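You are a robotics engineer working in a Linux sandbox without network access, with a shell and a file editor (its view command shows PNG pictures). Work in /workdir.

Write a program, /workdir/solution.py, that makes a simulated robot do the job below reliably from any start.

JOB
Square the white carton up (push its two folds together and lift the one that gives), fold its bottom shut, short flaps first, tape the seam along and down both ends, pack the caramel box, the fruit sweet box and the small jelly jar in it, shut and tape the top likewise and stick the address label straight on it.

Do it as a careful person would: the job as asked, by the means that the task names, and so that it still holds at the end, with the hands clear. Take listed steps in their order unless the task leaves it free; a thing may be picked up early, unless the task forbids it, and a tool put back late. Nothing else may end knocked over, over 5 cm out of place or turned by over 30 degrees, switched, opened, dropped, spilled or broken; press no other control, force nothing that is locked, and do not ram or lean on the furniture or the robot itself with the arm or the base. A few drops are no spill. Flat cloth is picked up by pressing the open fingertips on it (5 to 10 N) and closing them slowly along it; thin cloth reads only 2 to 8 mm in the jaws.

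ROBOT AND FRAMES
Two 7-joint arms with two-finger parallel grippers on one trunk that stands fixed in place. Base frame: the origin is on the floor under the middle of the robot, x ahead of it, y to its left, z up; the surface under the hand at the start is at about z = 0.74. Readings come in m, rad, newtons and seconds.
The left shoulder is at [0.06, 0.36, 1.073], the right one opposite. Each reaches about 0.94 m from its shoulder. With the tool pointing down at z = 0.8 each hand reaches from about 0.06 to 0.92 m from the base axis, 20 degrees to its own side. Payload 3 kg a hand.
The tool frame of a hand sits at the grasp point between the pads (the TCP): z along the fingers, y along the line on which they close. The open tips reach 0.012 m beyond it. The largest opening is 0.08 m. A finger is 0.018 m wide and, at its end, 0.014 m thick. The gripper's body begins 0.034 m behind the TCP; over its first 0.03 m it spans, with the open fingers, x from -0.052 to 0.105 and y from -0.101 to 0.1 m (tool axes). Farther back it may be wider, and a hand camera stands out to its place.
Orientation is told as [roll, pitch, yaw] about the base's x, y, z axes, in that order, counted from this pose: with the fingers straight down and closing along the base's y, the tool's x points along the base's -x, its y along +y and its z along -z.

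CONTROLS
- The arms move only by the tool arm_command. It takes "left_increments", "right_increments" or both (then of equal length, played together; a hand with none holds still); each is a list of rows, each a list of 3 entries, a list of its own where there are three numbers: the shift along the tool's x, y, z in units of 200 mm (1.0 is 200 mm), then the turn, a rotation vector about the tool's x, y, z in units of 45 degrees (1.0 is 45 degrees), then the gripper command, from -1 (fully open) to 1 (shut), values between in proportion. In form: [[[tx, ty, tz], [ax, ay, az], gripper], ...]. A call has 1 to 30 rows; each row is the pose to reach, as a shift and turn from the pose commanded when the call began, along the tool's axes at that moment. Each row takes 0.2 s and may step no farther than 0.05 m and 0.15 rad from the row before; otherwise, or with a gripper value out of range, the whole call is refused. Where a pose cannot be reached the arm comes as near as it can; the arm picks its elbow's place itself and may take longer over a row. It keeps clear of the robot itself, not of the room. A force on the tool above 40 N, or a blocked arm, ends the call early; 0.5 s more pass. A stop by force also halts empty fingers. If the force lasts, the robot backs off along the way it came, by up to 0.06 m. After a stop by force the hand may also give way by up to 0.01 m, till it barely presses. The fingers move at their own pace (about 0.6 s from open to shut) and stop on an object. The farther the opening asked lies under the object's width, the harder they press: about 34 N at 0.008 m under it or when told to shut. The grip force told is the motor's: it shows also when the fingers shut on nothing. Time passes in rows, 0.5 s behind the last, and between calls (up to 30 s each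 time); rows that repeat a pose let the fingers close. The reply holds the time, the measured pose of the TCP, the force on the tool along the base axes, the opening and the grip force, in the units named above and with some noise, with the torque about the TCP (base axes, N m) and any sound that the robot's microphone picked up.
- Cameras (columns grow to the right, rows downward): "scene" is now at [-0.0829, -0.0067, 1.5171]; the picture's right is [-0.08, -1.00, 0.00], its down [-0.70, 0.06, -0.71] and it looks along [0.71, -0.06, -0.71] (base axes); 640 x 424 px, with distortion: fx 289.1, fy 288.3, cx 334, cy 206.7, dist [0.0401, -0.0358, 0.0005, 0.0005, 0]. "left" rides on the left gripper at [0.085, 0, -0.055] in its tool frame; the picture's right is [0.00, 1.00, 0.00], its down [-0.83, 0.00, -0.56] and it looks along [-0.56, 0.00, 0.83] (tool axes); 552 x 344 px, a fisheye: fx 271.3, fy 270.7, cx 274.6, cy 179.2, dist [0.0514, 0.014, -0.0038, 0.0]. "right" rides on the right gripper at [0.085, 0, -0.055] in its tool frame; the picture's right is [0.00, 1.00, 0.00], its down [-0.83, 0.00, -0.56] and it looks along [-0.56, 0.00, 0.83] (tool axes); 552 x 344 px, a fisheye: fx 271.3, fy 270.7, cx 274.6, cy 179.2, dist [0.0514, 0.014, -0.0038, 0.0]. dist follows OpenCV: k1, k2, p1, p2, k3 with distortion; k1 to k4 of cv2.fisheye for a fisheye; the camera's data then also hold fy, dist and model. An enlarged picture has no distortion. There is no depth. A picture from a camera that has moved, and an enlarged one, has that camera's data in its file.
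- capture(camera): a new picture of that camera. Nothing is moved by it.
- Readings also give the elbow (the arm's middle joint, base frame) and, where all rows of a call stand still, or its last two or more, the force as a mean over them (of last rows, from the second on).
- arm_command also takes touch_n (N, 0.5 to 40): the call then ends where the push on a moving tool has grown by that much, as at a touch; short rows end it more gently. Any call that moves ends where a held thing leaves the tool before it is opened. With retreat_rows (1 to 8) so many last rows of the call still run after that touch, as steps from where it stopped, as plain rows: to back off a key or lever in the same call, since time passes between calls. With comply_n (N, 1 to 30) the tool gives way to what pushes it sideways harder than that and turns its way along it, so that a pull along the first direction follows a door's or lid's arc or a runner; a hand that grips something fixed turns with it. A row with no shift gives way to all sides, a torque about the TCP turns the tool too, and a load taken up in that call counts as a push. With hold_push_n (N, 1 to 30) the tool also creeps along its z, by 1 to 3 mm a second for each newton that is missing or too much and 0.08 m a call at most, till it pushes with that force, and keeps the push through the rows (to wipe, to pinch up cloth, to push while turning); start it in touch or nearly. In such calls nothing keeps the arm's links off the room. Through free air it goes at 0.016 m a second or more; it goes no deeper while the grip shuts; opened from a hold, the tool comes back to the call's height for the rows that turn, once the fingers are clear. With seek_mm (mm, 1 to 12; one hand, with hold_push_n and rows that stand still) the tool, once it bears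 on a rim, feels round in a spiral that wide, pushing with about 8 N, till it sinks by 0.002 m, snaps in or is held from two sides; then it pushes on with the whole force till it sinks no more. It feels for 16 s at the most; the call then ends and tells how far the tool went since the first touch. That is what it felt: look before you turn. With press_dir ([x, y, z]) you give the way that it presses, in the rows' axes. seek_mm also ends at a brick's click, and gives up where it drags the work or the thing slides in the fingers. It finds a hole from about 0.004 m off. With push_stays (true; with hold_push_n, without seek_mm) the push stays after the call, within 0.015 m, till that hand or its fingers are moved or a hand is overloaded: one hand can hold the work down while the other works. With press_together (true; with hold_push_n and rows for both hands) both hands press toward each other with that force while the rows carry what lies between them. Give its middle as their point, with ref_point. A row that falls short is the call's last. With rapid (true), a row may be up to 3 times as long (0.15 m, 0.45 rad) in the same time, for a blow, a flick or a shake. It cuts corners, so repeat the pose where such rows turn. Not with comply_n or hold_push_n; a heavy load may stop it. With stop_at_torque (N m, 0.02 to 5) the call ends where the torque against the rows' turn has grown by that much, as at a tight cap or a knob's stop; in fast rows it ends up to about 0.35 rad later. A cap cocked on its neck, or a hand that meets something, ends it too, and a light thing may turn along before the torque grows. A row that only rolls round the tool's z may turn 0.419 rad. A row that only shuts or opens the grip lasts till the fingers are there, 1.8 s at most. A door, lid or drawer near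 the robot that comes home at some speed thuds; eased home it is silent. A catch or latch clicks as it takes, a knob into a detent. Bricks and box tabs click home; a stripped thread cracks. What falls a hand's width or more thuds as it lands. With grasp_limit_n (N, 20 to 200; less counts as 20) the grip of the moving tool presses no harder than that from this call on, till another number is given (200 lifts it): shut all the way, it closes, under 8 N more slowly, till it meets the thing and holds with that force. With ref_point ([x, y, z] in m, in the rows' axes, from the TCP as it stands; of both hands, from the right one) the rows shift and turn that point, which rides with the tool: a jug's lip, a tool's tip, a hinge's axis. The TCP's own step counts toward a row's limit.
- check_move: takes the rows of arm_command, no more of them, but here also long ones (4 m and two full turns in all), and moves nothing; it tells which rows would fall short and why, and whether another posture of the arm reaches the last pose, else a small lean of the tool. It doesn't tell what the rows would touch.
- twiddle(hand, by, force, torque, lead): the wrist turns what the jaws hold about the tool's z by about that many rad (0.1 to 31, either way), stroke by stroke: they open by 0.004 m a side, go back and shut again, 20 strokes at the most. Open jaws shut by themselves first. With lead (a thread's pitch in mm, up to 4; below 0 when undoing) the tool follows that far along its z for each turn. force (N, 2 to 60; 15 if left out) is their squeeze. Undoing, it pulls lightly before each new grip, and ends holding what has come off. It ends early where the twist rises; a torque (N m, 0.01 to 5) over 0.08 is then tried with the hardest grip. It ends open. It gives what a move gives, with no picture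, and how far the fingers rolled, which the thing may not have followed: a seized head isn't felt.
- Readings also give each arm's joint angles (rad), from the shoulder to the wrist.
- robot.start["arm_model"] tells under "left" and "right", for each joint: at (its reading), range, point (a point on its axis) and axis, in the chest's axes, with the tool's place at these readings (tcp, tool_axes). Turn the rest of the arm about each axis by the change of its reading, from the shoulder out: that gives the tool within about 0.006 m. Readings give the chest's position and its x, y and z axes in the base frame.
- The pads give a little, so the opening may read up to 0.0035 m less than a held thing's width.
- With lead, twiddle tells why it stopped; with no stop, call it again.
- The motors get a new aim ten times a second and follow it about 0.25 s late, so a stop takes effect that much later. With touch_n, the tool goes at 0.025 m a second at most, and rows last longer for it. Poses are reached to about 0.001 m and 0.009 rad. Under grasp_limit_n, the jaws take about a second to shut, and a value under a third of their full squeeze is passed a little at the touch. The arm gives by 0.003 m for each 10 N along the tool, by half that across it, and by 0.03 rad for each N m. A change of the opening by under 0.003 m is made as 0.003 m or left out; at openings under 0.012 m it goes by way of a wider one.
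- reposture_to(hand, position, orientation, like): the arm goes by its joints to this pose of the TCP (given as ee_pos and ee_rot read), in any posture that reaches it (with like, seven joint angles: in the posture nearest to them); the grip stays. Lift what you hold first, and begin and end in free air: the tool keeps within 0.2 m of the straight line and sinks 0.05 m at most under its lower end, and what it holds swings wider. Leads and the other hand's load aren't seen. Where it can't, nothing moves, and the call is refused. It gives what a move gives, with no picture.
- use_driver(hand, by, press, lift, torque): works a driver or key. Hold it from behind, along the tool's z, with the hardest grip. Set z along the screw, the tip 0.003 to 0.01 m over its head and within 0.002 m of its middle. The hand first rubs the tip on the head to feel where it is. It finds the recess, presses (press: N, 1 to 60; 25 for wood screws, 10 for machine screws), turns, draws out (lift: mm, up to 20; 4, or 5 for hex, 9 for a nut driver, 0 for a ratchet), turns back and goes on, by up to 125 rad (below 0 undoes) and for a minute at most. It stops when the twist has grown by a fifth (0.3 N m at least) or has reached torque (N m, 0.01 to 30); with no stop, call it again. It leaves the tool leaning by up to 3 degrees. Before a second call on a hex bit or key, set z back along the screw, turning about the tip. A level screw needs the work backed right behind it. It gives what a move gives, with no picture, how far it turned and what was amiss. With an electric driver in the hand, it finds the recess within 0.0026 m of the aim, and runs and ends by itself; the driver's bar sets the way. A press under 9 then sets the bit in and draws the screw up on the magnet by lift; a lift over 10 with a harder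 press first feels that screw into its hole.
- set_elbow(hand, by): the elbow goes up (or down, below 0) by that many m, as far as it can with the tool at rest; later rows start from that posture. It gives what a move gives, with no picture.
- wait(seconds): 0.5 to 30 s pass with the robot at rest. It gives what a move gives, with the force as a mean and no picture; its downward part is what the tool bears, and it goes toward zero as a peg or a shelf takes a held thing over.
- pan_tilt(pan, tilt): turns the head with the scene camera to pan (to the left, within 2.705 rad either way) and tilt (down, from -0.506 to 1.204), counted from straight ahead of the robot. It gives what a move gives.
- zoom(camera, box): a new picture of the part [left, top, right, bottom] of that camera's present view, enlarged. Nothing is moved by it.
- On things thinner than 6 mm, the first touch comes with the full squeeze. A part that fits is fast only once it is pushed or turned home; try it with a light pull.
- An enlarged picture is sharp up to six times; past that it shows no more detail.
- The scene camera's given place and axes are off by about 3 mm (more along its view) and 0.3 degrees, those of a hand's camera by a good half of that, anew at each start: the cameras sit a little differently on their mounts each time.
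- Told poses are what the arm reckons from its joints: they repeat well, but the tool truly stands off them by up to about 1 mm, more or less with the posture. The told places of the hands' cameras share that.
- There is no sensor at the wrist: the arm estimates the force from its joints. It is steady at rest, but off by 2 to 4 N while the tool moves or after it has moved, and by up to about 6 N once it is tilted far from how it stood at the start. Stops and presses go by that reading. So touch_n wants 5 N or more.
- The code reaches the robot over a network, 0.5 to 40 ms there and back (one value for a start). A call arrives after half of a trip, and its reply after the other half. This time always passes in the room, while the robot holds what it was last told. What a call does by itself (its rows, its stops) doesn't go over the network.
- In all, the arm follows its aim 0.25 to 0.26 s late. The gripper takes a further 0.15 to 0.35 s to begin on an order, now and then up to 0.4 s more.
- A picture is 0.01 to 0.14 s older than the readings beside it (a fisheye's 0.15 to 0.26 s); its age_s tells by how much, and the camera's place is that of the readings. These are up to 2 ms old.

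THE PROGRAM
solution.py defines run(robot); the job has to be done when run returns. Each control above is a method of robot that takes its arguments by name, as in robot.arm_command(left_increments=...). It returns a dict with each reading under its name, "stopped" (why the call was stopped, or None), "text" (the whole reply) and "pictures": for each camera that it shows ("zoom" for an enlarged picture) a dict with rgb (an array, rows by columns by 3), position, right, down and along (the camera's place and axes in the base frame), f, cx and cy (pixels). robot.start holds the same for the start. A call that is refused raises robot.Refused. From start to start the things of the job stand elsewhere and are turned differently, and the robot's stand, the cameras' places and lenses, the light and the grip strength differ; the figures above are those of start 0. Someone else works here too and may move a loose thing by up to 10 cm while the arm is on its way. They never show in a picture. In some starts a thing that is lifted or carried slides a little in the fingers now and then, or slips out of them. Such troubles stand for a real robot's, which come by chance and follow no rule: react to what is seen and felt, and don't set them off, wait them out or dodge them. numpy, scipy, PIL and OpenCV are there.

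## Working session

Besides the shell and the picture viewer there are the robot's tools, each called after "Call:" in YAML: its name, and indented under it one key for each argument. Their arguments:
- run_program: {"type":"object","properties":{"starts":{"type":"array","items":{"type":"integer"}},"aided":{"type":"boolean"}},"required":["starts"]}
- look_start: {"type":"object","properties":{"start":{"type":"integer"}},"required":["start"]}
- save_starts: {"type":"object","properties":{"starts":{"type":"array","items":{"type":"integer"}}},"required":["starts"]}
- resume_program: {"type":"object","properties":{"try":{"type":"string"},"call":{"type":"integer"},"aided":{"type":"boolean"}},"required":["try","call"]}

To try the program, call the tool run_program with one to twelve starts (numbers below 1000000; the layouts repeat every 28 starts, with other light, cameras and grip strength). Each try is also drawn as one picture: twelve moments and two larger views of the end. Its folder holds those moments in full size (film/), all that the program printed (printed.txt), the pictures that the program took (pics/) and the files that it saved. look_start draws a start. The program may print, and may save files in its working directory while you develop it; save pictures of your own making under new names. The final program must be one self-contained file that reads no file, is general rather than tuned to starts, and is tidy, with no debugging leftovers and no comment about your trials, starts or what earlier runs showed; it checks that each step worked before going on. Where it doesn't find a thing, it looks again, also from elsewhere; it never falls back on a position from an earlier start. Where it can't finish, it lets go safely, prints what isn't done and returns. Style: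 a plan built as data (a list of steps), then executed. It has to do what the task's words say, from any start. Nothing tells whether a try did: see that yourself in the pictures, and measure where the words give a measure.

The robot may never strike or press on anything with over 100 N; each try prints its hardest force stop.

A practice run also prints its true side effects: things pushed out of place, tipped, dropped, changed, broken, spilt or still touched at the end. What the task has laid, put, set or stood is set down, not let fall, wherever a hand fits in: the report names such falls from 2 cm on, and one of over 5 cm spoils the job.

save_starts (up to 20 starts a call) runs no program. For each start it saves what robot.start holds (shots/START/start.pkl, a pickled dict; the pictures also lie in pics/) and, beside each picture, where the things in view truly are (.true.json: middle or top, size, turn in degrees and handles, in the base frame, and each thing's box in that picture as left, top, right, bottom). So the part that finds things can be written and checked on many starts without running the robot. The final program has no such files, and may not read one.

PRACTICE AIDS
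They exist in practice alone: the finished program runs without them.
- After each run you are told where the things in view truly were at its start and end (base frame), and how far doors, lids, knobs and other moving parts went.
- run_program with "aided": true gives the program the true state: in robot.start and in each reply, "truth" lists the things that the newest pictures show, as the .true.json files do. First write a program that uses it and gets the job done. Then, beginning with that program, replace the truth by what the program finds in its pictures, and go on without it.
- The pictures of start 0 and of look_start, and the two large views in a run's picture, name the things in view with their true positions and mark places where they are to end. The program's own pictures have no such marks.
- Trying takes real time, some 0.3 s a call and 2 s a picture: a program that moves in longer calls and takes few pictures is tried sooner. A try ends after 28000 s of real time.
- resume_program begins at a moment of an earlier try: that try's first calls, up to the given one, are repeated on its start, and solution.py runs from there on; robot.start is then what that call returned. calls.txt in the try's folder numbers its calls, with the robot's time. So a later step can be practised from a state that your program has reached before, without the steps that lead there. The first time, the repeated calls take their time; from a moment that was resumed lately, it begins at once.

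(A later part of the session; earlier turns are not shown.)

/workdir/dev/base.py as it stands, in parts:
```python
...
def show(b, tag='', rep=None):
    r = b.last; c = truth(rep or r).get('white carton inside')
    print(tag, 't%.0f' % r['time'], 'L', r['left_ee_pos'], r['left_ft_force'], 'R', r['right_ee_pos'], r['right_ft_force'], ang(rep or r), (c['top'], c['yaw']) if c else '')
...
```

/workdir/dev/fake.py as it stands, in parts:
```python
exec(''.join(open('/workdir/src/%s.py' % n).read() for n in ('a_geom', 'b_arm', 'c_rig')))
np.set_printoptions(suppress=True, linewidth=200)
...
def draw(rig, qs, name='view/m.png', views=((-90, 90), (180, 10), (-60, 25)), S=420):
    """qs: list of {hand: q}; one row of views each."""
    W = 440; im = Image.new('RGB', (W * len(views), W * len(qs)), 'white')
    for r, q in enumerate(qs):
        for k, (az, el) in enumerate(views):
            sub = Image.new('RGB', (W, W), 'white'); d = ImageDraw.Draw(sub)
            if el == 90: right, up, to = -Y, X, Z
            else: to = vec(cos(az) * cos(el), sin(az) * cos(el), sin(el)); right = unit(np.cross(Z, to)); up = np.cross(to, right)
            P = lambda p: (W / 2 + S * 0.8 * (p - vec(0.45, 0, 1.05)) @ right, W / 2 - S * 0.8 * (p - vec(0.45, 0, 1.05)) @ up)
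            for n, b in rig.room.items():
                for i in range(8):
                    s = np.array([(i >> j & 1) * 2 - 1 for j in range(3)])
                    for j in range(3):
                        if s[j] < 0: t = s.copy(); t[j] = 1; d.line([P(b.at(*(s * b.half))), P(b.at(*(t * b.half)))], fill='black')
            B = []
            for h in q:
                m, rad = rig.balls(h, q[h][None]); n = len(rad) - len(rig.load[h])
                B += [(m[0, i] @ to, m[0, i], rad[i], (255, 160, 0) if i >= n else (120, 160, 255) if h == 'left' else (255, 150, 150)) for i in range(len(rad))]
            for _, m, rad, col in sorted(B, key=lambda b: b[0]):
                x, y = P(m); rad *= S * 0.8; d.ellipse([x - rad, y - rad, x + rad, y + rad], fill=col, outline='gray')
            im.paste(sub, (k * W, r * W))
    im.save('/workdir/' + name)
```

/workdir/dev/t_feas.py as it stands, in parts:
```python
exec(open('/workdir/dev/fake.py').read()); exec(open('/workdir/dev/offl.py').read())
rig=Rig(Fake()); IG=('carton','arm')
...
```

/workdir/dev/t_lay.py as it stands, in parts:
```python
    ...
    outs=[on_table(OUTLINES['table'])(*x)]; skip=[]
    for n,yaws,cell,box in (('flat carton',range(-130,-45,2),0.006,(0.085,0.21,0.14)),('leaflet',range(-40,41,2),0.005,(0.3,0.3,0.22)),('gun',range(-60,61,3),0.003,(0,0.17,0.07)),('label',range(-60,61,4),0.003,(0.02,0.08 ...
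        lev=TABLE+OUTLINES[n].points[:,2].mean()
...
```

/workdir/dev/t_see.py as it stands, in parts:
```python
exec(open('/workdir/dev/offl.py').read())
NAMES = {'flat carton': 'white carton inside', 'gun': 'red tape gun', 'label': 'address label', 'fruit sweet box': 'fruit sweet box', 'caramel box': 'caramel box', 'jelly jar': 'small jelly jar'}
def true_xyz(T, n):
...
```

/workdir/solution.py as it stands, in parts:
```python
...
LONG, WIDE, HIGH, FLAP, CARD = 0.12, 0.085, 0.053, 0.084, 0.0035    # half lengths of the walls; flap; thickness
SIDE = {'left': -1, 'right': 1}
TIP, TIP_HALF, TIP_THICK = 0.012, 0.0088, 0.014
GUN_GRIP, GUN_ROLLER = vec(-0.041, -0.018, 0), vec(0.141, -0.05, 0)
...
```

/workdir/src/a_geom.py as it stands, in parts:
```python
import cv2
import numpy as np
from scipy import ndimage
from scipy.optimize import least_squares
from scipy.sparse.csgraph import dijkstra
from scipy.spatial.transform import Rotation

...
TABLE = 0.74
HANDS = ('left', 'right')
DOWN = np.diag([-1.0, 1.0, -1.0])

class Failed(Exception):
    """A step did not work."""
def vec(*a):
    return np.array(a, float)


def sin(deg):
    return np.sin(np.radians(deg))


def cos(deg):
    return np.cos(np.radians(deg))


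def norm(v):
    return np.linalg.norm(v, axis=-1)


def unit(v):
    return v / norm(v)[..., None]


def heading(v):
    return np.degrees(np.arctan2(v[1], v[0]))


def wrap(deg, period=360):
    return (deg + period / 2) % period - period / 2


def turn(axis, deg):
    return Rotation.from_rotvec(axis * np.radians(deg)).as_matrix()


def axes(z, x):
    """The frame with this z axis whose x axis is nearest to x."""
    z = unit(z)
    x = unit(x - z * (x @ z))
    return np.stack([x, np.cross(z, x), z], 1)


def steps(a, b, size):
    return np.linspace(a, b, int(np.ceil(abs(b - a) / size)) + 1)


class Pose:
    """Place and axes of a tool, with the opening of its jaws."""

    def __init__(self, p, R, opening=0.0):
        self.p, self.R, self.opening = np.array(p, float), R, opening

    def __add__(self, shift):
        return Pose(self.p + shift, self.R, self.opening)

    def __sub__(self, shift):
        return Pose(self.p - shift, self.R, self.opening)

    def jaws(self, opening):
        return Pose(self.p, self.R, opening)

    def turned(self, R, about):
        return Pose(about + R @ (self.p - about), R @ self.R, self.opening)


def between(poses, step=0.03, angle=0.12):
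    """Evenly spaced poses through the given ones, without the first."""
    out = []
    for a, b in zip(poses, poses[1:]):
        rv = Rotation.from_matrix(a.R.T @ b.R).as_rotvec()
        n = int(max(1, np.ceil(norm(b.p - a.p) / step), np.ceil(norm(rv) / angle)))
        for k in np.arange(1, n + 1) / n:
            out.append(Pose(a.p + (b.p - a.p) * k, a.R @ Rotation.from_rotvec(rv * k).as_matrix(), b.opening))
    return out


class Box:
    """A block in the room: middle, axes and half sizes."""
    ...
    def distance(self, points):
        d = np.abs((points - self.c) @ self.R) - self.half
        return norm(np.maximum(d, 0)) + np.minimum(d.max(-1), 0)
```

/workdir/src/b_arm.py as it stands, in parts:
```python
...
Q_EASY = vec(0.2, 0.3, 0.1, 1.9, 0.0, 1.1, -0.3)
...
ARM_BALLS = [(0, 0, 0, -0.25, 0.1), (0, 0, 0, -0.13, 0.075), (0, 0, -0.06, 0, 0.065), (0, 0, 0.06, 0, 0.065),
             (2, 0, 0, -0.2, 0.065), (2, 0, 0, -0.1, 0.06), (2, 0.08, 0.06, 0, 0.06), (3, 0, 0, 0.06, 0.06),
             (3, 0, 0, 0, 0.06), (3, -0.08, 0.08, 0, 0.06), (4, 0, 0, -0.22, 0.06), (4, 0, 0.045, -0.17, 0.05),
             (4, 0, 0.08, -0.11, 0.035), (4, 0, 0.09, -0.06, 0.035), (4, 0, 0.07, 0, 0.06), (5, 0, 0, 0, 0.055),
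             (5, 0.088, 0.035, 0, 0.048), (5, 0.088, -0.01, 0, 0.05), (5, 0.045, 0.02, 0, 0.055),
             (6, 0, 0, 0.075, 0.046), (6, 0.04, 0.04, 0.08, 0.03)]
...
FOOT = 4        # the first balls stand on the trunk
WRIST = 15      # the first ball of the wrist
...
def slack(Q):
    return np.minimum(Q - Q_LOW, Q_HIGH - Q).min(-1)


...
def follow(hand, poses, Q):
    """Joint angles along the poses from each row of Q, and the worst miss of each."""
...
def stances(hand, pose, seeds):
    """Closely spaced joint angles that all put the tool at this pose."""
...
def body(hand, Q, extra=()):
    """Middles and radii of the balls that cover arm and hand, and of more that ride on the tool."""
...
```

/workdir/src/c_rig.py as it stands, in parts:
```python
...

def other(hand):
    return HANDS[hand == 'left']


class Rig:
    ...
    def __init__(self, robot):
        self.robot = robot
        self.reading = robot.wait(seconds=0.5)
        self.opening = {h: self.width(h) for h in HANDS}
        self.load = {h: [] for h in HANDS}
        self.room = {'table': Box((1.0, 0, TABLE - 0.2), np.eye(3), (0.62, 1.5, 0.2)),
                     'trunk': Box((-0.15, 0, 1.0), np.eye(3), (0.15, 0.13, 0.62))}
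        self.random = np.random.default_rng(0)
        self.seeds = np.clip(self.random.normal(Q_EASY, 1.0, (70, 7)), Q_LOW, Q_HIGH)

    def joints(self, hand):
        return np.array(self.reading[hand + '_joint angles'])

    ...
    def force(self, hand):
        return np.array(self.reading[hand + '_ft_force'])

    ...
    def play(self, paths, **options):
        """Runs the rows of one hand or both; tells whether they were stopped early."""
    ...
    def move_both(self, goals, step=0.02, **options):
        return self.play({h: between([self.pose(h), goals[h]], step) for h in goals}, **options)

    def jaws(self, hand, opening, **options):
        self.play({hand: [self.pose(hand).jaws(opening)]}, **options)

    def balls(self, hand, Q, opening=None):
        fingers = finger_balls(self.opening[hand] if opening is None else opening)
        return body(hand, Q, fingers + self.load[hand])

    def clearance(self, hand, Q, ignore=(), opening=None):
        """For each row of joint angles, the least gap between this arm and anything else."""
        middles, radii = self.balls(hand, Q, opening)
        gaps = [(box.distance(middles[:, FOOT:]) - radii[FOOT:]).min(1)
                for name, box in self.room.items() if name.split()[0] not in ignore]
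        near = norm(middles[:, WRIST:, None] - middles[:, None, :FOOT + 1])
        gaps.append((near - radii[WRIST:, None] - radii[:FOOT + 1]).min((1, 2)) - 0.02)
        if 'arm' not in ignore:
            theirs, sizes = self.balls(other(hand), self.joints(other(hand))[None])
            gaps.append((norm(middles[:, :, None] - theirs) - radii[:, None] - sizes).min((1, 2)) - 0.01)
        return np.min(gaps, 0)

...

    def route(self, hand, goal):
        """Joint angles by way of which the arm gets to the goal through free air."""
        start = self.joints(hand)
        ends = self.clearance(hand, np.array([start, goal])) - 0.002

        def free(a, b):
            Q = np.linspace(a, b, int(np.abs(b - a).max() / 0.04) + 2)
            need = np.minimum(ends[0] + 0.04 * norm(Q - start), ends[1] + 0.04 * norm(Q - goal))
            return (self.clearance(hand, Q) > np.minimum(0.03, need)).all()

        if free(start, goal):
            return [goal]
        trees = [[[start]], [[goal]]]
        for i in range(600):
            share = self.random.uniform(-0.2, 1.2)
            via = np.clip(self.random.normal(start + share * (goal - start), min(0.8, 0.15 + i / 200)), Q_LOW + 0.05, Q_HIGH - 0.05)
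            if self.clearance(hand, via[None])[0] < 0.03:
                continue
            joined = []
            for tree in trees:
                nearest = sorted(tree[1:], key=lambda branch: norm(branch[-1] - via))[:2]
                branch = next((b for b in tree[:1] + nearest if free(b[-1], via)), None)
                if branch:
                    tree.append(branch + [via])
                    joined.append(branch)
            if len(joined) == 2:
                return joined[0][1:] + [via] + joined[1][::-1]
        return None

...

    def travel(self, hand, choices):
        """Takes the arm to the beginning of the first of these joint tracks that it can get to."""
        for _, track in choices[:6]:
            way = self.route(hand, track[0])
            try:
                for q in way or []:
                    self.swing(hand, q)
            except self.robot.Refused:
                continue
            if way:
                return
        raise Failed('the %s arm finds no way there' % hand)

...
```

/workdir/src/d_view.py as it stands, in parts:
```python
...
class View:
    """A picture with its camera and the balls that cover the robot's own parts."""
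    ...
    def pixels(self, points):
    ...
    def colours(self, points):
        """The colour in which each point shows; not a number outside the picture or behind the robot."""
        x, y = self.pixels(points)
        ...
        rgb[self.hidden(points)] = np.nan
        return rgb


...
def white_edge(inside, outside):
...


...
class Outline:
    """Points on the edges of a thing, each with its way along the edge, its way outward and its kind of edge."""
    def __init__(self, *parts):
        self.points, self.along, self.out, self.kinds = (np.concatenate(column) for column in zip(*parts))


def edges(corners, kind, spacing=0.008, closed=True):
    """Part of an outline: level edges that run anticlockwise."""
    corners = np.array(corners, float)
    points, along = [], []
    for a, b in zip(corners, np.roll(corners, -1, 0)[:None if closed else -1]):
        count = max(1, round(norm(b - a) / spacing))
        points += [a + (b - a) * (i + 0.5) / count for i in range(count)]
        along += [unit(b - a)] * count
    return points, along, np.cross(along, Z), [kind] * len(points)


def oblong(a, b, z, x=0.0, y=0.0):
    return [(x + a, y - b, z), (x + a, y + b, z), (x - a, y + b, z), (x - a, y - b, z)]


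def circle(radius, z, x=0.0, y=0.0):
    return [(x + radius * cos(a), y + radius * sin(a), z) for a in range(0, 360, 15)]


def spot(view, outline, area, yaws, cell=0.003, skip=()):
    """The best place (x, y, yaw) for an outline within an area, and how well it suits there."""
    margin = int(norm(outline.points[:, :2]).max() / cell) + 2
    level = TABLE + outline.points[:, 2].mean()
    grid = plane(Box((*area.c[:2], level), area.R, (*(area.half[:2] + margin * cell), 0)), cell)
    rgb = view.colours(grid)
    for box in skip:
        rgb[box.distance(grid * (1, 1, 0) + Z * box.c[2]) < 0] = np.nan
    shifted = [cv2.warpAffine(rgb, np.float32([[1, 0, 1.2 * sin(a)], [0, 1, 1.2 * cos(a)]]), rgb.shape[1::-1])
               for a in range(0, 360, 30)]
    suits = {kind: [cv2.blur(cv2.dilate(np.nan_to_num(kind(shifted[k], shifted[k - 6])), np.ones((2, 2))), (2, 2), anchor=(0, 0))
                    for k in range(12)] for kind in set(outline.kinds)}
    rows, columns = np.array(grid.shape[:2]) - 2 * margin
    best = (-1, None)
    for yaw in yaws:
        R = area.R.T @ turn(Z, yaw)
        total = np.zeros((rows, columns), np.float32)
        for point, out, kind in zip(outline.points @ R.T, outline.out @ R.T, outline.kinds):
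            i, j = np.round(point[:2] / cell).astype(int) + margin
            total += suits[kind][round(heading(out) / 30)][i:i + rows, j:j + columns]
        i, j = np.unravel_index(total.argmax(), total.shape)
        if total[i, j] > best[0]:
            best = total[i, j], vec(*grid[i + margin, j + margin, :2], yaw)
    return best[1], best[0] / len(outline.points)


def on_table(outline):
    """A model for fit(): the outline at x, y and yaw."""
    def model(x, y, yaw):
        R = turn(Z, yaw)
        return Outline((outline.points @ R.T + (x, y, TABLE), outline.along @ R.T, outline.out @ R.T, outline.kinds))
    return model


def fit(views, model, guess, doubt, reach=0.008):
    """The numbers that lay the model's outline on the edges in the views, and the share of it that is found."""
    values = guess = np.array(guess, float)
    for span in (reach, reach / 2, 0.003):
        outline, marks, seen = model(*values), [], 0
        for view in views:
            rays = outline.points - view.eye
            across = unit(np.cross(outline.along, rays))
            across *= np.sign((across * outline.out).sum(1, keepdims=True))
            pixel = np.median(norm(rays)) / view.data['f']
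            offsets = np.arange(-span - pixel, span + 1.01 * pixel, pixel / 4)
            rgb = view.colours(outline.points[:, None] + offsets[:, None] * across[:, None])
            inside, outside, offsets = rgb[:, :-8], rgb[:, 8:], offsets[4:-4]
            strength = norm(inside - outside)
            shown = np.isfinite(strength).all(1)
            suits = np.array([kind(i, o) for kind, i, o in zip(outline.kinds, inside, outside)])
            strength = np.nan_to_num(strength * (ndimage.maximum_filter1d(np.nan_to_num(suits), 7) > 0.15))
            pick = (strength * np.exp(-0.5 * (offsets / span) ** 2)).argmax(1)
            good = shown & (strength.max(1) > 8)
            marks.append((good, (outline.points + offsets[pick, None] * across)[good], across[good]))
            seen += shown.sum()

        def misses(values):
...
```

```bash
cd /workdir && cut -c1-150 runs/031_start20/printed.txt | head -24; cut -c1-170 runs/018_start20/printed.txt | head -12; cat runs/012_start20/printed.txt | cut -c1-170 | head; tail -3 runs/033_start20/calls.txt
```

```text
near t454 FL [-5.5 -0.9 17.6] FR [-0.5 -1.  -3.3] bb=90 fb=90 lb=93 rb=92 bt=2 th=89.6 c=[ 0.601 -0.088  0.879] yaw=-55.4 v=[-0.  0. -1.] 
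   roller [ 0.1429  0.0011 -0.0497] tq [-0.15 -0.59  0.  ] 0.022 gun off [ 0.001 -0.001 -0.002] [0.001 0.    0.001]
in 0.138 t455 FL [-6.6 -1.2 18.2] FR [-0.9 -1.9 -3.9] bb=90 fb=90 lb=93 rb=92 bt=2 th=89.6 c=[ 0.601 -0.088  0.879] yaw=-55.4 v=[-0.  0. -1.] 
   roller [ 0.1377  0.0004 -0.0494] tq [-0.06 -0.56 -0.02] 0.022 gun off [ 0.    -0.    -0.001] [0.001 0.    0.001]
in 0.136 t456 FL [-6.6 -1.1 18.3] FR [ 0.8 -1.8 -4. ] bb=90 fb=90 lb=93 rb=92 bt=2 th=89.6 c=[ 0.601 -0.088  0.879] yaw=-55.3 v=[-0.  0. -1.] 
   roller [ 0.1373 -0.0006 -0.0515] tq [-0.02 -0.69  0.05] 0.022 gun off [ 0.    -0.001 -0.002] [-0.    -0.     0.001]
in 0.134 t457 FL [-6.7 -1.3 18.3] FR [ 4.6 -1.8 -3.8] bb=90 fb=90 lb=93 rb=92 bt=2 th=89.6 c=[ 0.601 -0.088  0.879] yaw=-55.3 v=[-0.  0. -1.] 
   roller [ 0.1371 -0.0004 -0.0519] tq [-0.06 -1.02  0.11] 0.022 gun off [ 0.    -0.001 -0.001] [ 0.001 -0.     0.001]
in 0.132 t458 FL [-6.5 -1.1 18.2] FR [ 6.9 -0.6 -3.7] bb=90 fb=90 lb=93 rb=92 bt=2 th=89.6 c=[ 0.601 -0.088  0.879] yaw=-55.3 v=[-0.  0. -1.] 
   roller [ 0.1339 -0.0008 -0.05  ] tq [ 0.05 -1.16  0.06] 0.0224 gun off [-0.     0.001 -0.001] [ 0.001 -0.002  0.001]
up -0.040 t459 FL [-7.5 -1.5 18.9] FR [ 3.4 -1.5 -3.6] bb=90 fb=90 lb=93 rb=92 bt=2 th=89.6 c=[ 0.601 -0.088  0.879] yaw=-55.4 v=[-0.  0. -1.] 
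   roller [ 0.1322 -0.0004 -0.0407] tq [-0.11 -1.27 -0.29] 0.0229 gun off [ 0.     0.001 -0.001] [ 0.001 -0.003  0.001]
up -0.020 t461 FL [-6.5 -1.1 18.1] FR [ 4.  -0.8 -3.7] bb=90 fb=90 lb=93 rb=92 bt=2 th=89.6 c=[ 0.601 -0.088  0.879] yaw=-55.4 v=[-0.  0. -1.] 
   roller [ 0.1311  0.0013 -0.0193] tq [-0.19 -1.16  0.01] 0.0231 gun off [-0.     0.002 -0.001] [ 0.001 -0.004  0.   ]
up -0.006 t463 FL [-6.6 -1.2 18.3] FR [ 1.8 -0.5 -4. ] bb=90 fb=90 lb=93 rb=92 bt=2 th=89.6 c=[ 0.601 -0.088  0.879] yaw=-55.4 v=[-0.  0. -1.] 
   roller [ 0.1313 -0.0008 -0.0045] tq [ 0.09 -0.98 -0.24] 0.0231 gun off [-0.001  0.002 -0.001] [ 0.001 -0.004  0.001]
corner t467 FL [-6.1 -0.9 18. ] FR [-1.8 -1.  -3.2] bb=90 fb=90 lb=93 rb=93 bt=2 th=89.7 c=[ 0.601 -0.088  0.879] yaw=-55.4 v=[-0.  0. -1.] 
   roller [ 0.1171 -0.0002  0.0112] tq [-0.08 -0.41 -0.33] 0.022 gun off [ 0.002 -0.001 -0.   ] [ 0.002 -0.     0.001]
along 0.100 t469 FL [-6.1 -1.1 17.9] FR [-0.3 -0.9 -0.1] bb=90 fb=90 lb=93 rb=93 bt=2 th=89.7 c=[ 0.601 -0.088  0.879] yaw=-55.4 v=[-0.  0. -1.] 
   roller [0.0989 0.     0.0113] tq [-0.15  0.09 -0.23] 0.022 gun off [ 0.001 -0.001 -0.001] [ 0.002 -0.001  0.001]
along 0.050 t472 FL [-5.5 -0.8 17.5] FR [ 0.1 -1.3  3.4] bb=90 fb=90 lb=93 rb=93 bt=2 th=89.7 c=[ 0.601 -0.088  0.879] yaw=-55.4 v=[-0.  0. -1.] 
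   roller [0.0484 0.0002 0.01  ] tq [-0.21  0.18 -0.07] 0.022 gun off [ 0.002 -0.001 -0.   ] [0.001 0.    0.   ]
['white carton', 'caramel box', 'white carton inside', 'fruit sweet box', 'small jelly jar', 'address label', 'white carton left bottom flap', 'red ta
STOP row 7 (right hand): changed by as much as was asked
on FL [ 1.  -1.2  2.9] FR [-0.8 -0.4  1.1]  th=102.9 c=[ 0.558 -0.068  0.826] u=[ 0.21 -0.98  0.  ] v=[0.98 0.21 0.  ] 
left off FL [ 0.1 -0.6  0.2] FR [-0.9 -0.9  4.5]  th=102.9 c=[ 0.558 -0.068  0.826] u=[ 0.21 -0.98  0.  ] v=[ 0.98  0.21 -0.  ] 
arc 115 FL [ 0.3 -0.3  0.5] FR [2.1 1.1 0.7]  th=114.7 c=[ 0.555 -0.051  0.821] u=[ 0.21 -0.98 -0.  ] v=[ 0.98  0.21 -0.  ] 
arc 130 FL [-0.1 -0.3  0.2] FR [-1.9  0.2  3.5]  th=129.3 c=[ 0.551 -0.033  0.809] u=[ 0.21 -0.98  0.  ] v=[ 0.98  0.21 -0.  ] 
STOP row 8 (right hand): passed its limit at 44 N (the readings are from
arc 145 FL [ 0.4 -1.8  1.2] FR [-0.8 -0.   4.8]  th=135.0 c=[ 0.551 -0.019  0.804] u=[ 0.21 -0.98  0.  ] v=[ 0.98  0.21 -0.  ] 
STOP row 6 (right hand): passed its limit at 48 N (the readings are from
arc 160 FL [ 0.3 -0.7  1.9] FR [1.  1.5 5.6]  th=135.0 c=[ 0.553 -0.01   0.804] u=[ 0.21 -0.98  0.  ] v=[0.98 0.21 0.  ] 
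wait 2 FL [ 0.3 -0.6  1.9] FR [0.9 1.3 5.6]  th=135.0 c=[ 0.553 -0.01   0.804] u=[ 0.21 -0.98  0.  ] v=[0.98 0.21 0.  ] 
wait 10 FL [ 0.3 -0.7  1.9] FR [-0.2  0.8  5.8]  th=135.0 c=[ 0.553 -0.01   0.804] u=[ 0.21 -0.98  0.  ] v=[0.98 0.21 0.  ] 
STOP row 8 (right hand): passed its limit at 48 N (the readings are from
STOP row 4 (left hand): changed by as much as was asked
STOP row 9 (right hand): changed by as much as was asked
push t8 L [0.5188, 0.0743, 0.7537] [-1.8, 0.0, 0.7] R [0.6085, -0.3492, 0.7572] [1.7, -0.4, -0.9] bbf=0 fbf=0 lbf=0 btf=0 ftf=0 ltf=0 bw=178 lw=2 ([0.509, -0.061, 0.828],
8 25 0.0105 10 [ 0.29119748 -0.00981996  0.0214    ] [-0.13534825 -0.00993871  0.0134    ] [-1.5, 9.7, 1.4] 3.5
8 25 0.0105 18 [ 0.28795495 -0.0087218   0.0259    ] [-0.13534825 -0.00993871  0.0134    ] [-2.9, 16.1, 3.2] 5.0
8 25 0.0105 26 [ 0.28512683 -0.00904077  0.0298    ] [-0.13534825 -0.00993871  0.0134    ] [-5.8, 22.6, 5.0] 6.4
169 508.7 s wait
170 510.8 s arm_command
171 512.6 s reposture_to
```

```bash
cd /workdir && cp -r src /workdir/dev/src_old && python3 - <<'E'
s=open('src/c_rig.py').read()
s=s.replace("""        self.room = {'table': Box((1.0, 0, TABLE - 0.2), np.eye(3), (0.62, 1.5, 0.2)),
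                     'trunk': Box((-0.15, 0, 1.0), np.eye(3), (0.15, 0.13, 0.62))}
""","""        self.room = {'table': [Box((1.0, 0, TABLE), np.eye(3), (0.62, 1.5, 0.1))],
                     'stand': [Box((-0.15, 0, 1.0), np.eye(3), (0.15, 0.13, 0.62)),
                               Box((0, 0, TABLE - 0.1), np.eye(3), (0.18, 0.6, 0.1))]}
""")
a=s.index('    def clearance'); b=s.index('    def route')
s=s[:a]+'''    def gaps(self, points, ignore=()):
        """How far each point is from the nearest thing in the room."""
        return np.min([box.distance(points) for name in self.room if name not in ignore for box in self.room[name]], 0)

    def clearance(self, hand, Q, ignore=(), opening=None):
        """For each row of joint angles, the least gap between this arm and anything else."""
        middles, radii = self.balls(hand, Q, opening)
        near = norm(middles[:, WRIST:, None] - middles[:, None, :FOOT + 1])
        gaps = [(self.gaps(middles[:, FOOT:], ignore) - radii[FOOT:]).min(1),
                (near - radii[WRIST:, None] - radii[:FOOT + 1]).min((1, 2)) - 0.02]
        if 'arm' not in ignore:
            theirs, sizes = self.balls(other(hand), self.joints(other(hand))[None])
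            gaps.append((norm(middles[:, :, None] - theirs) - radii[:, None] - sizes).min((1, 2)) - 0.01)
        return np.min(gaps, 0)

    def ways(self, hand, paths, ignore=(), dislike=0.0):
        """Postures in which the arm can follow one of the paths, best first; later paths are disliked by so much each."""
        found = []
        for index, path in enumerate(paths):
            if found and found[0].cost < dislike * index + 0.2:
                break
            Q = stances(hand, path[0], np.vstack([self.joints(hand), self.seeds]))
            if not len(Q):
                continue
            tracks, miss = follow(hand, path[:1] + between(path, 0.04, 0.15), Q)
            for track in tracks[miss < 1e-3]:
                middles, radii = body(hand, track)
                arm = self.gaps(middles[:, FOOT:len(ARM_BALLS)]) - radii[FOOT:len(ARM_BALLS)]
                links = arm[:, :WRIST - FOOT - 1].min()
                if links > 0.012 and arm.min() > 0 and self.clearance(hand, track, ignore, path[0].opening).min() > 0:
                    moves = norm(np.diff(track, axis=0))
                    cost = (0.1 * norm(track - Q_EASY).mean() + 0.05 * (moves.sum() + norm(track[0] - self.joints(hand)))
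                            + np.maximum(0, moves - 0.4).sum() + 3 * max(0, 0.3 - slack(track).min())
                            + 10 * max(0, 0.07 - links, 0.03 - arm.min()) + dislike * index)
                    found.append(Way(cost, index, track, path[0].opening))
            found.sort(key=lambda way: way.cost)
        return found

    def pairs(self, paths, ignore=()):
        """Ways for the left and the right arm that keep clear of each other, best first."""
        sides = []
        for hand in HANDS:
            ways = self.ways(hand, paths[hand], ['arm', *ignore])
            ways = [way for index in range(len(paths[hand])) for way in [w for w in ways if w.index == index][:16:2]]
            sides.append([(way, *self.balls(hand, way.track[np.linspace(0, len(way.track) - 1, 20).astype(int)], way.opening))
                          for way in ways])
        for (left, a, a_size), (right, b, b_size) in sorted(product(*sides), key=lambda pair: pair[0][0].cost + pair[1][0].cost):
            if (norm(a[:, :, None] - b[:, None]) - a_size[:, None] - b_size).min() > 0.012:
                yield left, right

'''+s[b:]
s=s[:s.index('    def travel')]+'''    def travel(self, hand, goal):
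        """Takes the arm to these joint angles; tells whether it got there."""
        route = self.route(hand, goal)
        try:
            for q in route or []:
                self.swing(hand, q)
        except self.robot.Refused:
            return False
        return bool(route)

    def approach(self, hand, paths, ignore=(), dislike=0.0):
        """Takes the hand to the beginning of the path that suits the arm best, and tells which one that is."""
        for way in self.ways(hand, paths, ignore, dislike)[:12:2]:
            if self.travel(hand, way.track[0]):
                self.jaws(hand, way.opening)
                return way.index
        raise Failed('the %s arm finds no way there' % hand)

    def approach_both(self, paths, ignore=()):
        """Takes each hand to the beginning of one of its paths, and gives these paths."""
        for pair in islice(self.pairs(paths, ignore), 0, 20, 5):
            ways = dict(zip(HANDS, pair))
            order = sorted(HANDS, key=lambda h: -self.clearance(h, ways[h].track[:1], ignore)[0])
            if self.clearance(order[0], ways[order[0]].track[:1], ignore)[0] < 0:
                self.park(order[1])
            if all(self.travel(hand, ways[hand].track[0]) for hand in order):
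                chosen = {hand: paths[hand][ways[hand].index] for hand in HANDS}
                self.move_both({hand: chosen[hand][0] for hand in HANDS})
                return chosen
        raise Failed('the arms find no way there together')

    def park(self, *hands):
        for hand in hands:
            rest = Pose((0.3, -SIDE[hand] * 0.52, 1.15), DOWN, self.opening[hand])
            if norm(self.pose(hand).p - rest.p) > 0.02:
                self.approach(hand, [[rest], [rest + Z * 0.1 + Y * SIDE[hand] * 0.1]], dislike=2)

    def view(self, camera, around=None):
        """A new picture; an enlarged one if points are given that it should show."""
        (a, a_size), (b, b_size) = (self.balls(hand, self.joints(hand)[None]) for hand in HANDS)
        parts = np.vstack([a[0], b[0]]), np.hstack([a_size, b_size])
        if around is None:
            self.views[camera] = View(self.robot.capture(camera=camera)['pictures'][camera], *parts)
            return self.views[camera]
        height, width, _ = self.views[camera].rgb.shape
        x, y = self.views[camera].pixels(np.array(around))
        box = np.clip([x.min(), y.min(), x.max(), y.max()], 0, [width, height] * 2).astype(int)
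        return View(self.robot.zoom(camera=camera, box=box.tolist())['pictures']['zoom'], *parts)


'''
s=s.replace("        self.load = {h: [] for h in HANDS}\n","        self.load = {h: [] for h in HANDS}\n        self.views = {}\n")
s=s.replace("""    def jaws(self, hand, opening, **options):
        self.play({hand: [self.pose(hand).jaws(opening)]}, **options)
""","""    def jaws(self, hand, opening, **options):
        if opening != self.opening[hand]:
            self.play({hand: [self.pose(hand).jaws(opening)]}, **options)

    def press(self, hand, path, way, force, **options):
        \"\"\"Follows the path while pushing this way with this force.\"\"\"
        return self.play({hand: path}, hold_push_n=force, press_dir=(way @ self.pose(hand).R).tolist(), **options)
""")
s=s.replace("def other(hand):","Way = namedtuple('Way', 'cost index track opening')\n\n\ndef other(hand):")
open('src/c_rig.py','w').write(s)

s=open('src/a_geom.py').read()
s=s.replace("import cv2\n","from collections import namedtuple\nfrom itertools import islice, product\n\nimport cv2\n").replace("from scipy.sparse.csgraph import dijkstra\n","")
s=s.replace("DOWN = np.diag","SIDE = {'left': -1, 'right': 1}\nDOWN = np.diag")
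s=s.replace("""    def jaws(self, opening):
""","""    def __matmul__(self, inner):
        return Pose(self.p + self.R @ inner.p, self.R @ inner.R, inner.opening)

    def inverse(self):
        return Pose(-self.p @ self.R, self.R.T)

    def at(self, *local):
        return self.p + self.R @ vec(*local)

    def jaws(self, opening):
""").replace("Place and axes of a tool, with the opening of its jaws.","Place and axes of a thing, or of a tool with the opening of its jaws.")
s=s.replace("def between(","""def laid(x, y, yaw):
    return Pose((x, y, TABLE), turn(Z, yaw))


def place_of(pose):
    return vec(*pose.p[:2], heading(pose.R[:, 0]))


def between(""")
open('src/a_geom.py','w').write(s)

s=open('src/d_view.py').read()
s=s.replace("""(np.concatenate(column) for column in zip(*parts))
""","""(np.concatenate(column) for column in zip(*parts))

    def moved(self, pose):
        return Outline((self.points @ pose.R.T + pose.p, self.along @ pose.R.T, self.out @ pose.R.T, self.kinds))

    def outward(self, eye):
        \"\"\"For each point, the way across the edge and out of the thing as it is seen from the eye.\"\"\"
        across = unit(np.cross(self.along, self.points - eye))
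        return across * np.sign((across * self.out).sum(1, keepdims=True))


class Panels:
    \"\"\"The outline of white panels, each given by a corner and two sides.\"\"\"

    def __init__(self, panels):
        self.panels = np.array(panels)
        corner, a, b = self.panels.transpose(1, 0, 2)
        starts, sides = np.vstack([corner, corner + b, corner, corner + a]), np.vstack([a, a, b, b])
        self.points = (starts[:, None] + np.linspace(0.1, 0.9, 8)[:, None] * sides[:, None]).reshape(-1, 3)
        self.along = np.repeat(sides, 8, 0)
        self.kinds = [white_edge] * len(self.points)

    def covers(self, eye, points):
        corner, a, b = self.panels.transpose(1, 0, 2)
        depth, s, t = np.linalg.inv(np.stack([corner - eye, a, b], 2)).transpose(1, 0, 2) @ (points - eye).T
        return ((s > 0) & (s < depth) & (t > 0) & (t < depth)).any(0)[:, None]

    def outward(self, eye):
        \"\"\"As for an outline, but nought where a panel lies on both sides of the edge.\"\"\"
        across = unit(np.cross(self.along, self.points - eye))
        return across * (1.0 * self.covers(eye, self.points - 0.003 * across) - self.covers(eye, self.points + 0.003 * across))
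""")
s=s.replace("""    for box in skip:
        rgb[box.distance(grid * (1, 1, 0) + Z * box.c[2]) < 0] = np.nan
""","""    for box, level in product(skip, (0, 0.95)):
        height = box.c[2] + level * box.half[2]
        rgb[box.distance(view.eye + (grid - view.eye) * (height - view.eye[2]) / (grid[..., 2:] - view.eye[2])) < 0] = np.nan
""")
a=s.index('def on_table'); b=s.index('def fit')
s=s[:a]+'''def hunt(view, model, guess):
    """The place (x, y, yaw) near the guess at which a model of panels suits best."""
    shifts = vec(*product(steps(-0.15, 0.15, 0.012), steps(-0.15, 0.15, 0.012), [0]))
    best = (-1, None)
    for yaw in guess[2] + steps(-48, 48, 6):
        panels = model(*guess[:2], yaw, *guess[3:])
        across = 0.008 * panels.outward(view.eye)
        rim = norm(across) > 0
        inside, outside = (view.colours(shifts[:, None] + (panels.points + side * across)[rim]) for side in (-1, 1))
        scores = np.nan_to_num(white_edge(inside, outside), nan=0.3).mean(1)
        if scores.max() > best[0]:
            best = scores.max(), vec(*(guess[:2] + shifts[scores.argmax(), :2]), yaw)
    return best[1]


'''+s[b:]
s=s.replace("""            rays = outline.points - view.eye
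            across = unit(np.cross(outline.along, rays))
            across *= np.sign((across * outline.out).sum(1, keepdims=True))
            pixel = np.median(norm(rays)) / view.data['f']
""","""            across = outline.outward(view.eye)
            pixel = np.median(norm(outline.points - view.eye)) / view.data['f']
""").replace("shown = np.isfinite(strength).all(1)","shown = np.isfinite(strength).all(1) & (norm(across) > 0)")
open('src/d_view.py','w').write(s)
E
cat > src/d_wthings.py <<'E'
# ---------------------------------------------------------------- the things
# The carton's axes are u (along its long walls, to the right), w (level, away from the robot) and up.

LONG, WIDE, HIGH, FLAP, CARD = 0.12, 0.085, 0.053, 0.084, 0.0035    # half lengths of the walls; flap; thickness
FOLDS = (-0.122, 0.292)     # where the flat carton ends along u
CARAMEL, FRUIT, JAR = 'caramel box', 'fruit sweet box', 'jelly jar'
GOODS = {CARAMEL: vec(0.095, 0.052, 0.034), FRUIT: vec(0.11, 0.048, 0.03), JAR: vec(0.052, 0.052, 0.058)}


def block(x, y, z):
    """The box that spans these three ranges."""
    return Box(np.mean([x, y, z], 1), np.eye(3), np.ptp([x, y, z], axis=1) / 2)


def goods_blocks(name):
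    length, width, height = GOODS[name]
    return [block((-length / 2, length / 2), (-width / 2, width / 2), (0, height))]


# Each thing that lies on the table: its outline, the turns and the grid to search with, and the blocks that it fills.
Thing = namedtuple('Thing', 'outline yaws cell blocks')
THINGS = {
    'table': Thing(
        Outline(edges(oblong(0.373, 0.698, 0), wood_edge, 0.03)), range(-25, 26), 0.008,
        [block((-0.378, 0.4), (-0.7, 0.7), (-0.7, 0)), block((0.19, 0.4), (-0.7, 0.7), (0, 0.34)),
         block((0.4, 1), (-2, 2), (-0.7, 2)), block((-2, 1), (-2, -0.98), (-0.7, 2))]),
    'leaflet': Thing(
        Outline(edges([(0.03, 0.21, 0), (0, 0.21, 0), (0, -0.21, 0), (0.03, -0.21, 0)], white_edge, 0.01, False)),
        range(-44, 45, 2), 0.005, [block((0.033 * i, 0.2), (-0.21, 0.21), (0, 0.067 * (i + 1))) for i in range(4)]),
    'flat carton': Thing(
        Outline(edges(oblong(0.204, 0.137, 0.012, 0.085), white_edge, 0.012)), range(-140, -39, 2), 0.006,
        [block(FOLDS, (-0.137, 0.137), (0, 0.014))]),
    'tape gun': Thing(
        Outline(edges(oblong(0.06, 0.011, 0.044, -0.092, -0.018), red_edge), edges(circle(0.038, 0.054, 0.037, 0.008), red_edge)),
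        range(-75, 76, 3), 0.003,
        [block((-0.154, -0.017), (-0.031, -0.005), (0, 0.048)), block((-0.017, 0.091), (-0.05, 0.063), (0, 0.058)),
         block((0.091, 0.154), (-0.063, -0.01), (0, 0.058))]),
    'label': Thing(
        Outline(edges([(-0.03, -0.038, 0.075), *oblong(0.057, 0.038, 0.075)[:2], (-0.03, 0.038, 0.075)], dark_rim, closed=False),
                edges(oblong(0.057, 0.038, 0.075)[2:], white_edge, closed=False)),
        range(-76, 77, 4), 0.003,
        [block((-0.034, 0.086), (-0.061, 0.061), (0, 0.076)), block((-0.057, 0), (-0.038, 0.038), (0.07, 0.076))]),
    FRUIT: Thing(Outline(edges(oblong(0.05, 0.019, 0.03), green_rim)), range(0, 180, 5), 0.003, goods_blocks(FRUIT)),
    CARAMEL: Thing(Outline(edges(oblong(0.0425, 0.021, 0.034), yellow_rim)), range(0, 180, 5), 0.003, goods_blocks(CARAMEL)),
    JAR: Thing(Outline(edges(circle(0.022, 0.058), gold_edge)), [0], 0.003, goods_blocks(JAR))}


def placed(blocks, pose):
    return [Box(pose.at(*box.c), pose.R @ box.R, box.half) for box in blocks]


def prism(corner, a, b, c):
    """The six sides of a slanted block."""
    return [(corner + shift * k, p, q) for shift, p, q in ((a, b, c), (b, a, c), (c, a, b)) for k in (0, 1)]


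def lying_tube(x, y, yaw, angle):
    """The opened carton on its front wall, with the short walls at this angle to it."""
    pose = laid(x, y, yaw)
    u, w, _ = pose.R.T
    half = LONG + CARD / sin(angle)
    return Panels(prism(pose.at(-half, -HIGH - FLAP + 0.001, 0), 2 * half * u, 2 * (HIGH + FLAP - 0.001) * w,
                        2 * WIDE * (u * cos(angle) + Z * sin(angle)) + 2 * CARD * Z))


class Carton:
    """The carton as it stands: its place, the height of its rim, and how far its upper flaps are folded."""

    def __init__(self, place, rim, short=0.0, long=0.0):
        self.place, self.rim, self.short, self.long = vec(*place), rim, short, long
        self.pose = laid(*place) + Z * rim
        self.at = self.pose.at
        self.u, self.w, _ = self.pose.R.T

    def panels(self, x, y, yaw, skew=0.0, *bends):
        """Its outline at another place, out of square by so much, and with each flap bent a little further."""
        rim = laid(x, y, yaw) + Z * self.rim
        u, w = rim.R[:, 0], turn(Z, skew) @ rim.R[:, 1]
        a, b = u * (LONG + CARD), w * (WIDE + CARD)
        panels = prism(rim.p - a - b, 2 * a, 2 * b, -Z * self.rim)
        hinges = [(s * u, LONG, w * WIDE, -CARD, self.short) for s in (-1, 1)] + [(s * w, WIDE, u * LONG, 0, self.long) for s in (-1, 1)]
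        for (out, reach, half, height, angle), bend in zip(hinges, bends or [0] * 4):
            along = Z * cos(angle + bend) - out * sin(angle + bend)
            outside = out * cos(angle + bend) + Z * sin(angle + bend)
            panels.append((rim.p + out * reach + Z * height + outside * CARD - half, 2 * half, along * FLAP))
        return Panels(panels)

    def blocks(self):
        """Its walls and flaps, and its middle once the short flaps are down."""
        panels = self.panels(*self.place).panels
        return [Box(corner + (a + b) / 2, axes(np.cross(a, b), a), (norm(a) / 2, norm(b) / 2, 0))
                for corner, a, b in (panels if self.short else np.delete(panels, 4, 0))]


E
cat > src/e_paths.py <<'E'
# ---------------------------------------------------------------- paths of the hands

TIP, TIP_HALF, TIP_THICK = 0.012, 0.0088, 0.014
GUN_GRIP = Pose((-0.041, -0.018, 0.029), axes(vec(sin(25), 0, -cos(25)), X), 0.045)
GUN_ROLLER = vec(0.141, -0.05, 0.029)
GUN_BALLS = [*((0.037 + 0.026 * cos(a), 0.008 + 0.026 * sin(a), 0.029, 0.034) for a in range(0, 360, 72)),
             (0.125, -0.04, 0.029, 0.03), (-0.138, -0.018, 0.029, 0.02), (-0.1, -0.018, 0.029, 0.02)]
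TAIL = 0.055    # how far the tape runs down each end


def leaning(toward, deg, camera):
    """Tool axes with the fingers down and the wrist leaning toward a level direction."""
    return axes(-Z * cos(deg) - toward * sin(deg), camera)


def tip_at(point, R, way, opening=0.0):
    """The hand whose fingertips, pressing this way, just touch the point."""
    return Pose(point - R @ vec(np.sign(R[:, 0] @ way) * TIP_HALF, 0, TIP), R, opening)


def backstop(flat, lean):
    """The left hand at the left fold of the flat carton."""
    u = flat.R[:, 0]
    return tip_at(flat.at(FOLDS[0] - 0.026, 0, 0), leaning(-u, lean, -u), -Z)


def lifted_fold(flat, angle):
    """The right hand at the right fold, with the short wall raised so far."""
    u = flat.R[:, 0]
    return tip_at(flat.at(LONG + 2 * WIDE * cos(angle), 0, CARD + 2 * WIDE * sin(angle)), leaning(u, 25, -u), -u)


def opening_paths(flat):
    before = lifted_fold(flat, 2.4) + flat.R[:, 0] * 0.012
    return {'left': [[backstop(flat, 8) + Z * 0.1, backstop(flat, 8) + Z * 0.003, backstop(flat, 21) + Z * 0.003]],
            'right': [[before + Z * 0.1, before + Z * 0.003, *(lifted_fold(flat, a) for a in steps(8, 104, 8))]]}


def on_tube(flat, angle, toward):
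    """The open hand on the upper wall of the lying carton."""
    out = turn(Z, toward) @ flat.R[:, 0]
    return tip_at(flat.at(0.095 + 2 * WIDE * cos(angle), 0, 2 * CARD + 2 * WIDE * sin(angle)), leaning(out, 10, out), -Z, 0.06)


def stand_up_path(flat, angle, goal, hand, slant):
    """Pinches the upper flap of the lying carton and stands the carton at the goal with that flap up."""
    u, w, _ = flat.R.T
    middle = flat.at(WIDE * cos(angle), 0, CARD + WIDE * sin(angle))
    pinch = Pose(flat.at(2 * WIDE * cos(angle), 0.02 - HIGH - FLAP, 1.5 * CARD + 2 * WIDE * sin(angle)),
                 turn(Z, SIDE[hand] * slant) @ axes(w, SIDE[hand] * u), 0.04)
    shift, swing = vec(*goal[:2], TABLE + HIGH + FLAP) - middle, wrap(goal[2] - heading(u))
    carry = [pinch.jaws(0).turned(turn(Z, swing * k) @ turn(u, -90 * k), middle) + shift * k + Z * (0.085 - 0.05 * k ** 4)
             for k in steps(0, 1, 0.04)]
    return [pinch - w * 0.06, pinch, *carry, carry[-1] - Z * 0.03]


def on_flap(hinge, out, angle, reach, R, corners):
    """The open hand with these corners of its fingertips on the outside of a flap that is folded so far."""
    along, normal = Z * cos(angle) - out * sin(angle), out * cos(angle) + Z * sin(angle)
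    corners = np.array(corners) @ R.T
    return Pose(hinge + along * (reach - corners.mean(0) @ along) + normal * (CARD - (corners @ normal).min()), R, 0.08)


def short_flap_path(carton, hand, camera):
    out = SIDE[hand] * carton.u
    R = leaning(out, 10, camera * carton.w)
    inward = -np.sign(R[:, 1] @ out)
    hinge = carton.at(SIDE[hand] * LONG, -camera * 0.026, -CARD)
    arc = [on_flap(hinge, out, a, np.interp(a, [90, 130, 160], [0.05, 0.042, 0.034]), R,
                   [(0, inward * y, TIP) for y in (0.04, 0.04 + TIP_THICK)]) for a in steps(0, 170, 5)]
    return [arc[0] + out * 0.025] + arc


def short_flap_paths(carton):
    return {hand: [short_flap_path(carton, hand, camera) for camera in (1, -1)] for hand in HANDS}


def long_flap_path(carton, hand, lean, camera):
    out = -SIDE[hand] * carton.w
    R = leaning(out, lean, camera * out)
    arc = [on_flap(carton.pose.p + out * WIDE, out, a, 0.047, R, [(x, 0, TIP) for x in (-TIP_HALF, TIP_HALF)])
           for a in steps(0, 90, 5)]
    return [arc[0] + out * 0.025] + arc


def long_flap_paths(carton):
    return {hand: [long_flap_path(carton, hand, *style) for style in ((0, 1), (15, 1), (30, 1), (45, -1))] for hand in HANDS}


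def straddle_path(carton):
    """The open left hand comes down on both long flaps."""
    hold = tip_at(carton.at(-0.08, 0, CARD), leaning(-carton.u, 20, -carton.u), -Z, 0.08)
    return [hold + Z * 0.08, hold]


def steady_paths(carton):
    """The left hand comes down on the far edge of the top, beside the gun's way."""
    holds = [tip_at(carton.at(along, 0.068, CARD), leaning(out, lean, camera * out), -Z, 0.03)
             for along, toward, lean, camera in ((-0.08, 0, 15, 1), (-0.08, 0, 35, 1), (-0.08, 0, 60, -1), (-0.08, 30, 60, -1),
                                                 (0.04, 0, 15, 1), (0.04, 30, 65, -1))
             for out in [turn(Z, toward) @ carton.w]]
    return [[hold + Z * 0.025, hold] for hold in holds]


def tape_legs(carton, grip):
    """The gun hand's way up the right wall and onto the top; along the seam; over the edge and down; and through the cut."""
    def gun(along, height, tilt):
        R = axes(-carton.w, carton.u * cos(tilt) - Z * sin(tilt))
        return Pose(carton.at(along, 0, CARD + height) - R @ GUN_ROLLER, R) @ grip.jaws(0)

    def bend(end, angles, tilt):
        return [gun(end * (LONG + 0.0005) + 0.0125 * cos(a), 0.0125 * sin(a) - 0.003, tilt) for a in angles]

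    wall, top = LONG + 0.013, 0.0095
    return ([gun(wall + 0.03, -TAIL, 115), gun(wall, -TAIL, 115), *bend(1, range(0, 91, 10), 115), gun(0.04, top, 115)],
            [gun(0.04 - 0.13 * k, top, 115 - 80 * k) for k in steps(0, 1, 0.034)],
            [*bend(-1, range(90, 181, 10), 35), gun(-wall, -TAIL, 35)],
            [*(gun(-wall, -TAIL, tilt) for tilt in steps(37, 60, 2)), gun(-wall - 0.03, -TAIL, 60)])


def flip_keys(carton, out):
    """The middle of the grip on the short wall that faces this way, and gap, rise, slant and roll through a flip."""
    wall = carton.pose.p - Z * (HIGH + 0.03) + out * (LONG + CARD)
    up, down = TABLE + 0.165 - wall[2], TABLE + CARD + HIGH + 0.03 - wall[2]
    return wall, ([(0.025, 0, 18, 0)] + [(0, up * k, 18 * (1 - k), 0) for k in steps(0, 1, 0.125)]
                  + [(0, up, 0, roll) for roll in steps(5, 180, 5)]
                  + [(0, up + (down - up) * k, 25 * k, 180) for k in steps(0.1, 1, 0.1)] + [(0.03, down, 25, 180)])


def driver_path(carton, sense):
    """The open left hand, which turns the carton over."""
    wall, keys = flip_keys(carton, -carton.u)
    level = Pose(wall - carton.u * TIP, axes(carton.u, -Z), 0.08)
    return [level.turned(turn(carton.u, sense * roll), wall).turned(turn(carton.w, slant), wall + Z * TIP_HALF)
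            - carton.u * gap + Z * rise for gap, rise, slant, roll in keys]


def pivot_path(carton, swing):
    """The shut right hand, on one corner of whose fingers the carton turns."""
    u = carton.u
    wall, keys = flip_keys(carton, u)
    R = turn(u, swing) @ turn(Z, -8) @ leaning(u, 43, u)
    pivot = tip_at(wall, R, -u) + R[:, 1] * np.sign(R[:, 1] @ u) * TIP_THICK
    return [pivot + u * gap + Z * rise for gap, rise, _, _ in keys]


def flip_paths(carton):
    return {'left': [driver_path(carton, sense) for sense in (1, -1)], 'right': [pivot_path(carton, swing) for swing in (0, 20, 35)]}


E
cat > dev/offl_add.py <<'E'
E
python3 - <<'E'
s=open('/workdir/dev/fake.py').read()
s=s.replace("exec(''.join(open('/workdir/src/%s.py' % n).read() for n in ('a_geom', 'b_arm', 'c_rig')))","exec(open('/workdir/dev/offl.py').read())")
s=s.replace("for n, b in rig.room.items():","for b in [b for n in rig.room for b in rig.room[n] if b.half.max() < 0.9]:")
open('/workdir/dev/fake.py','w').write(s)
E
rm dev/offl_add.py
```

```text
(no output)
```

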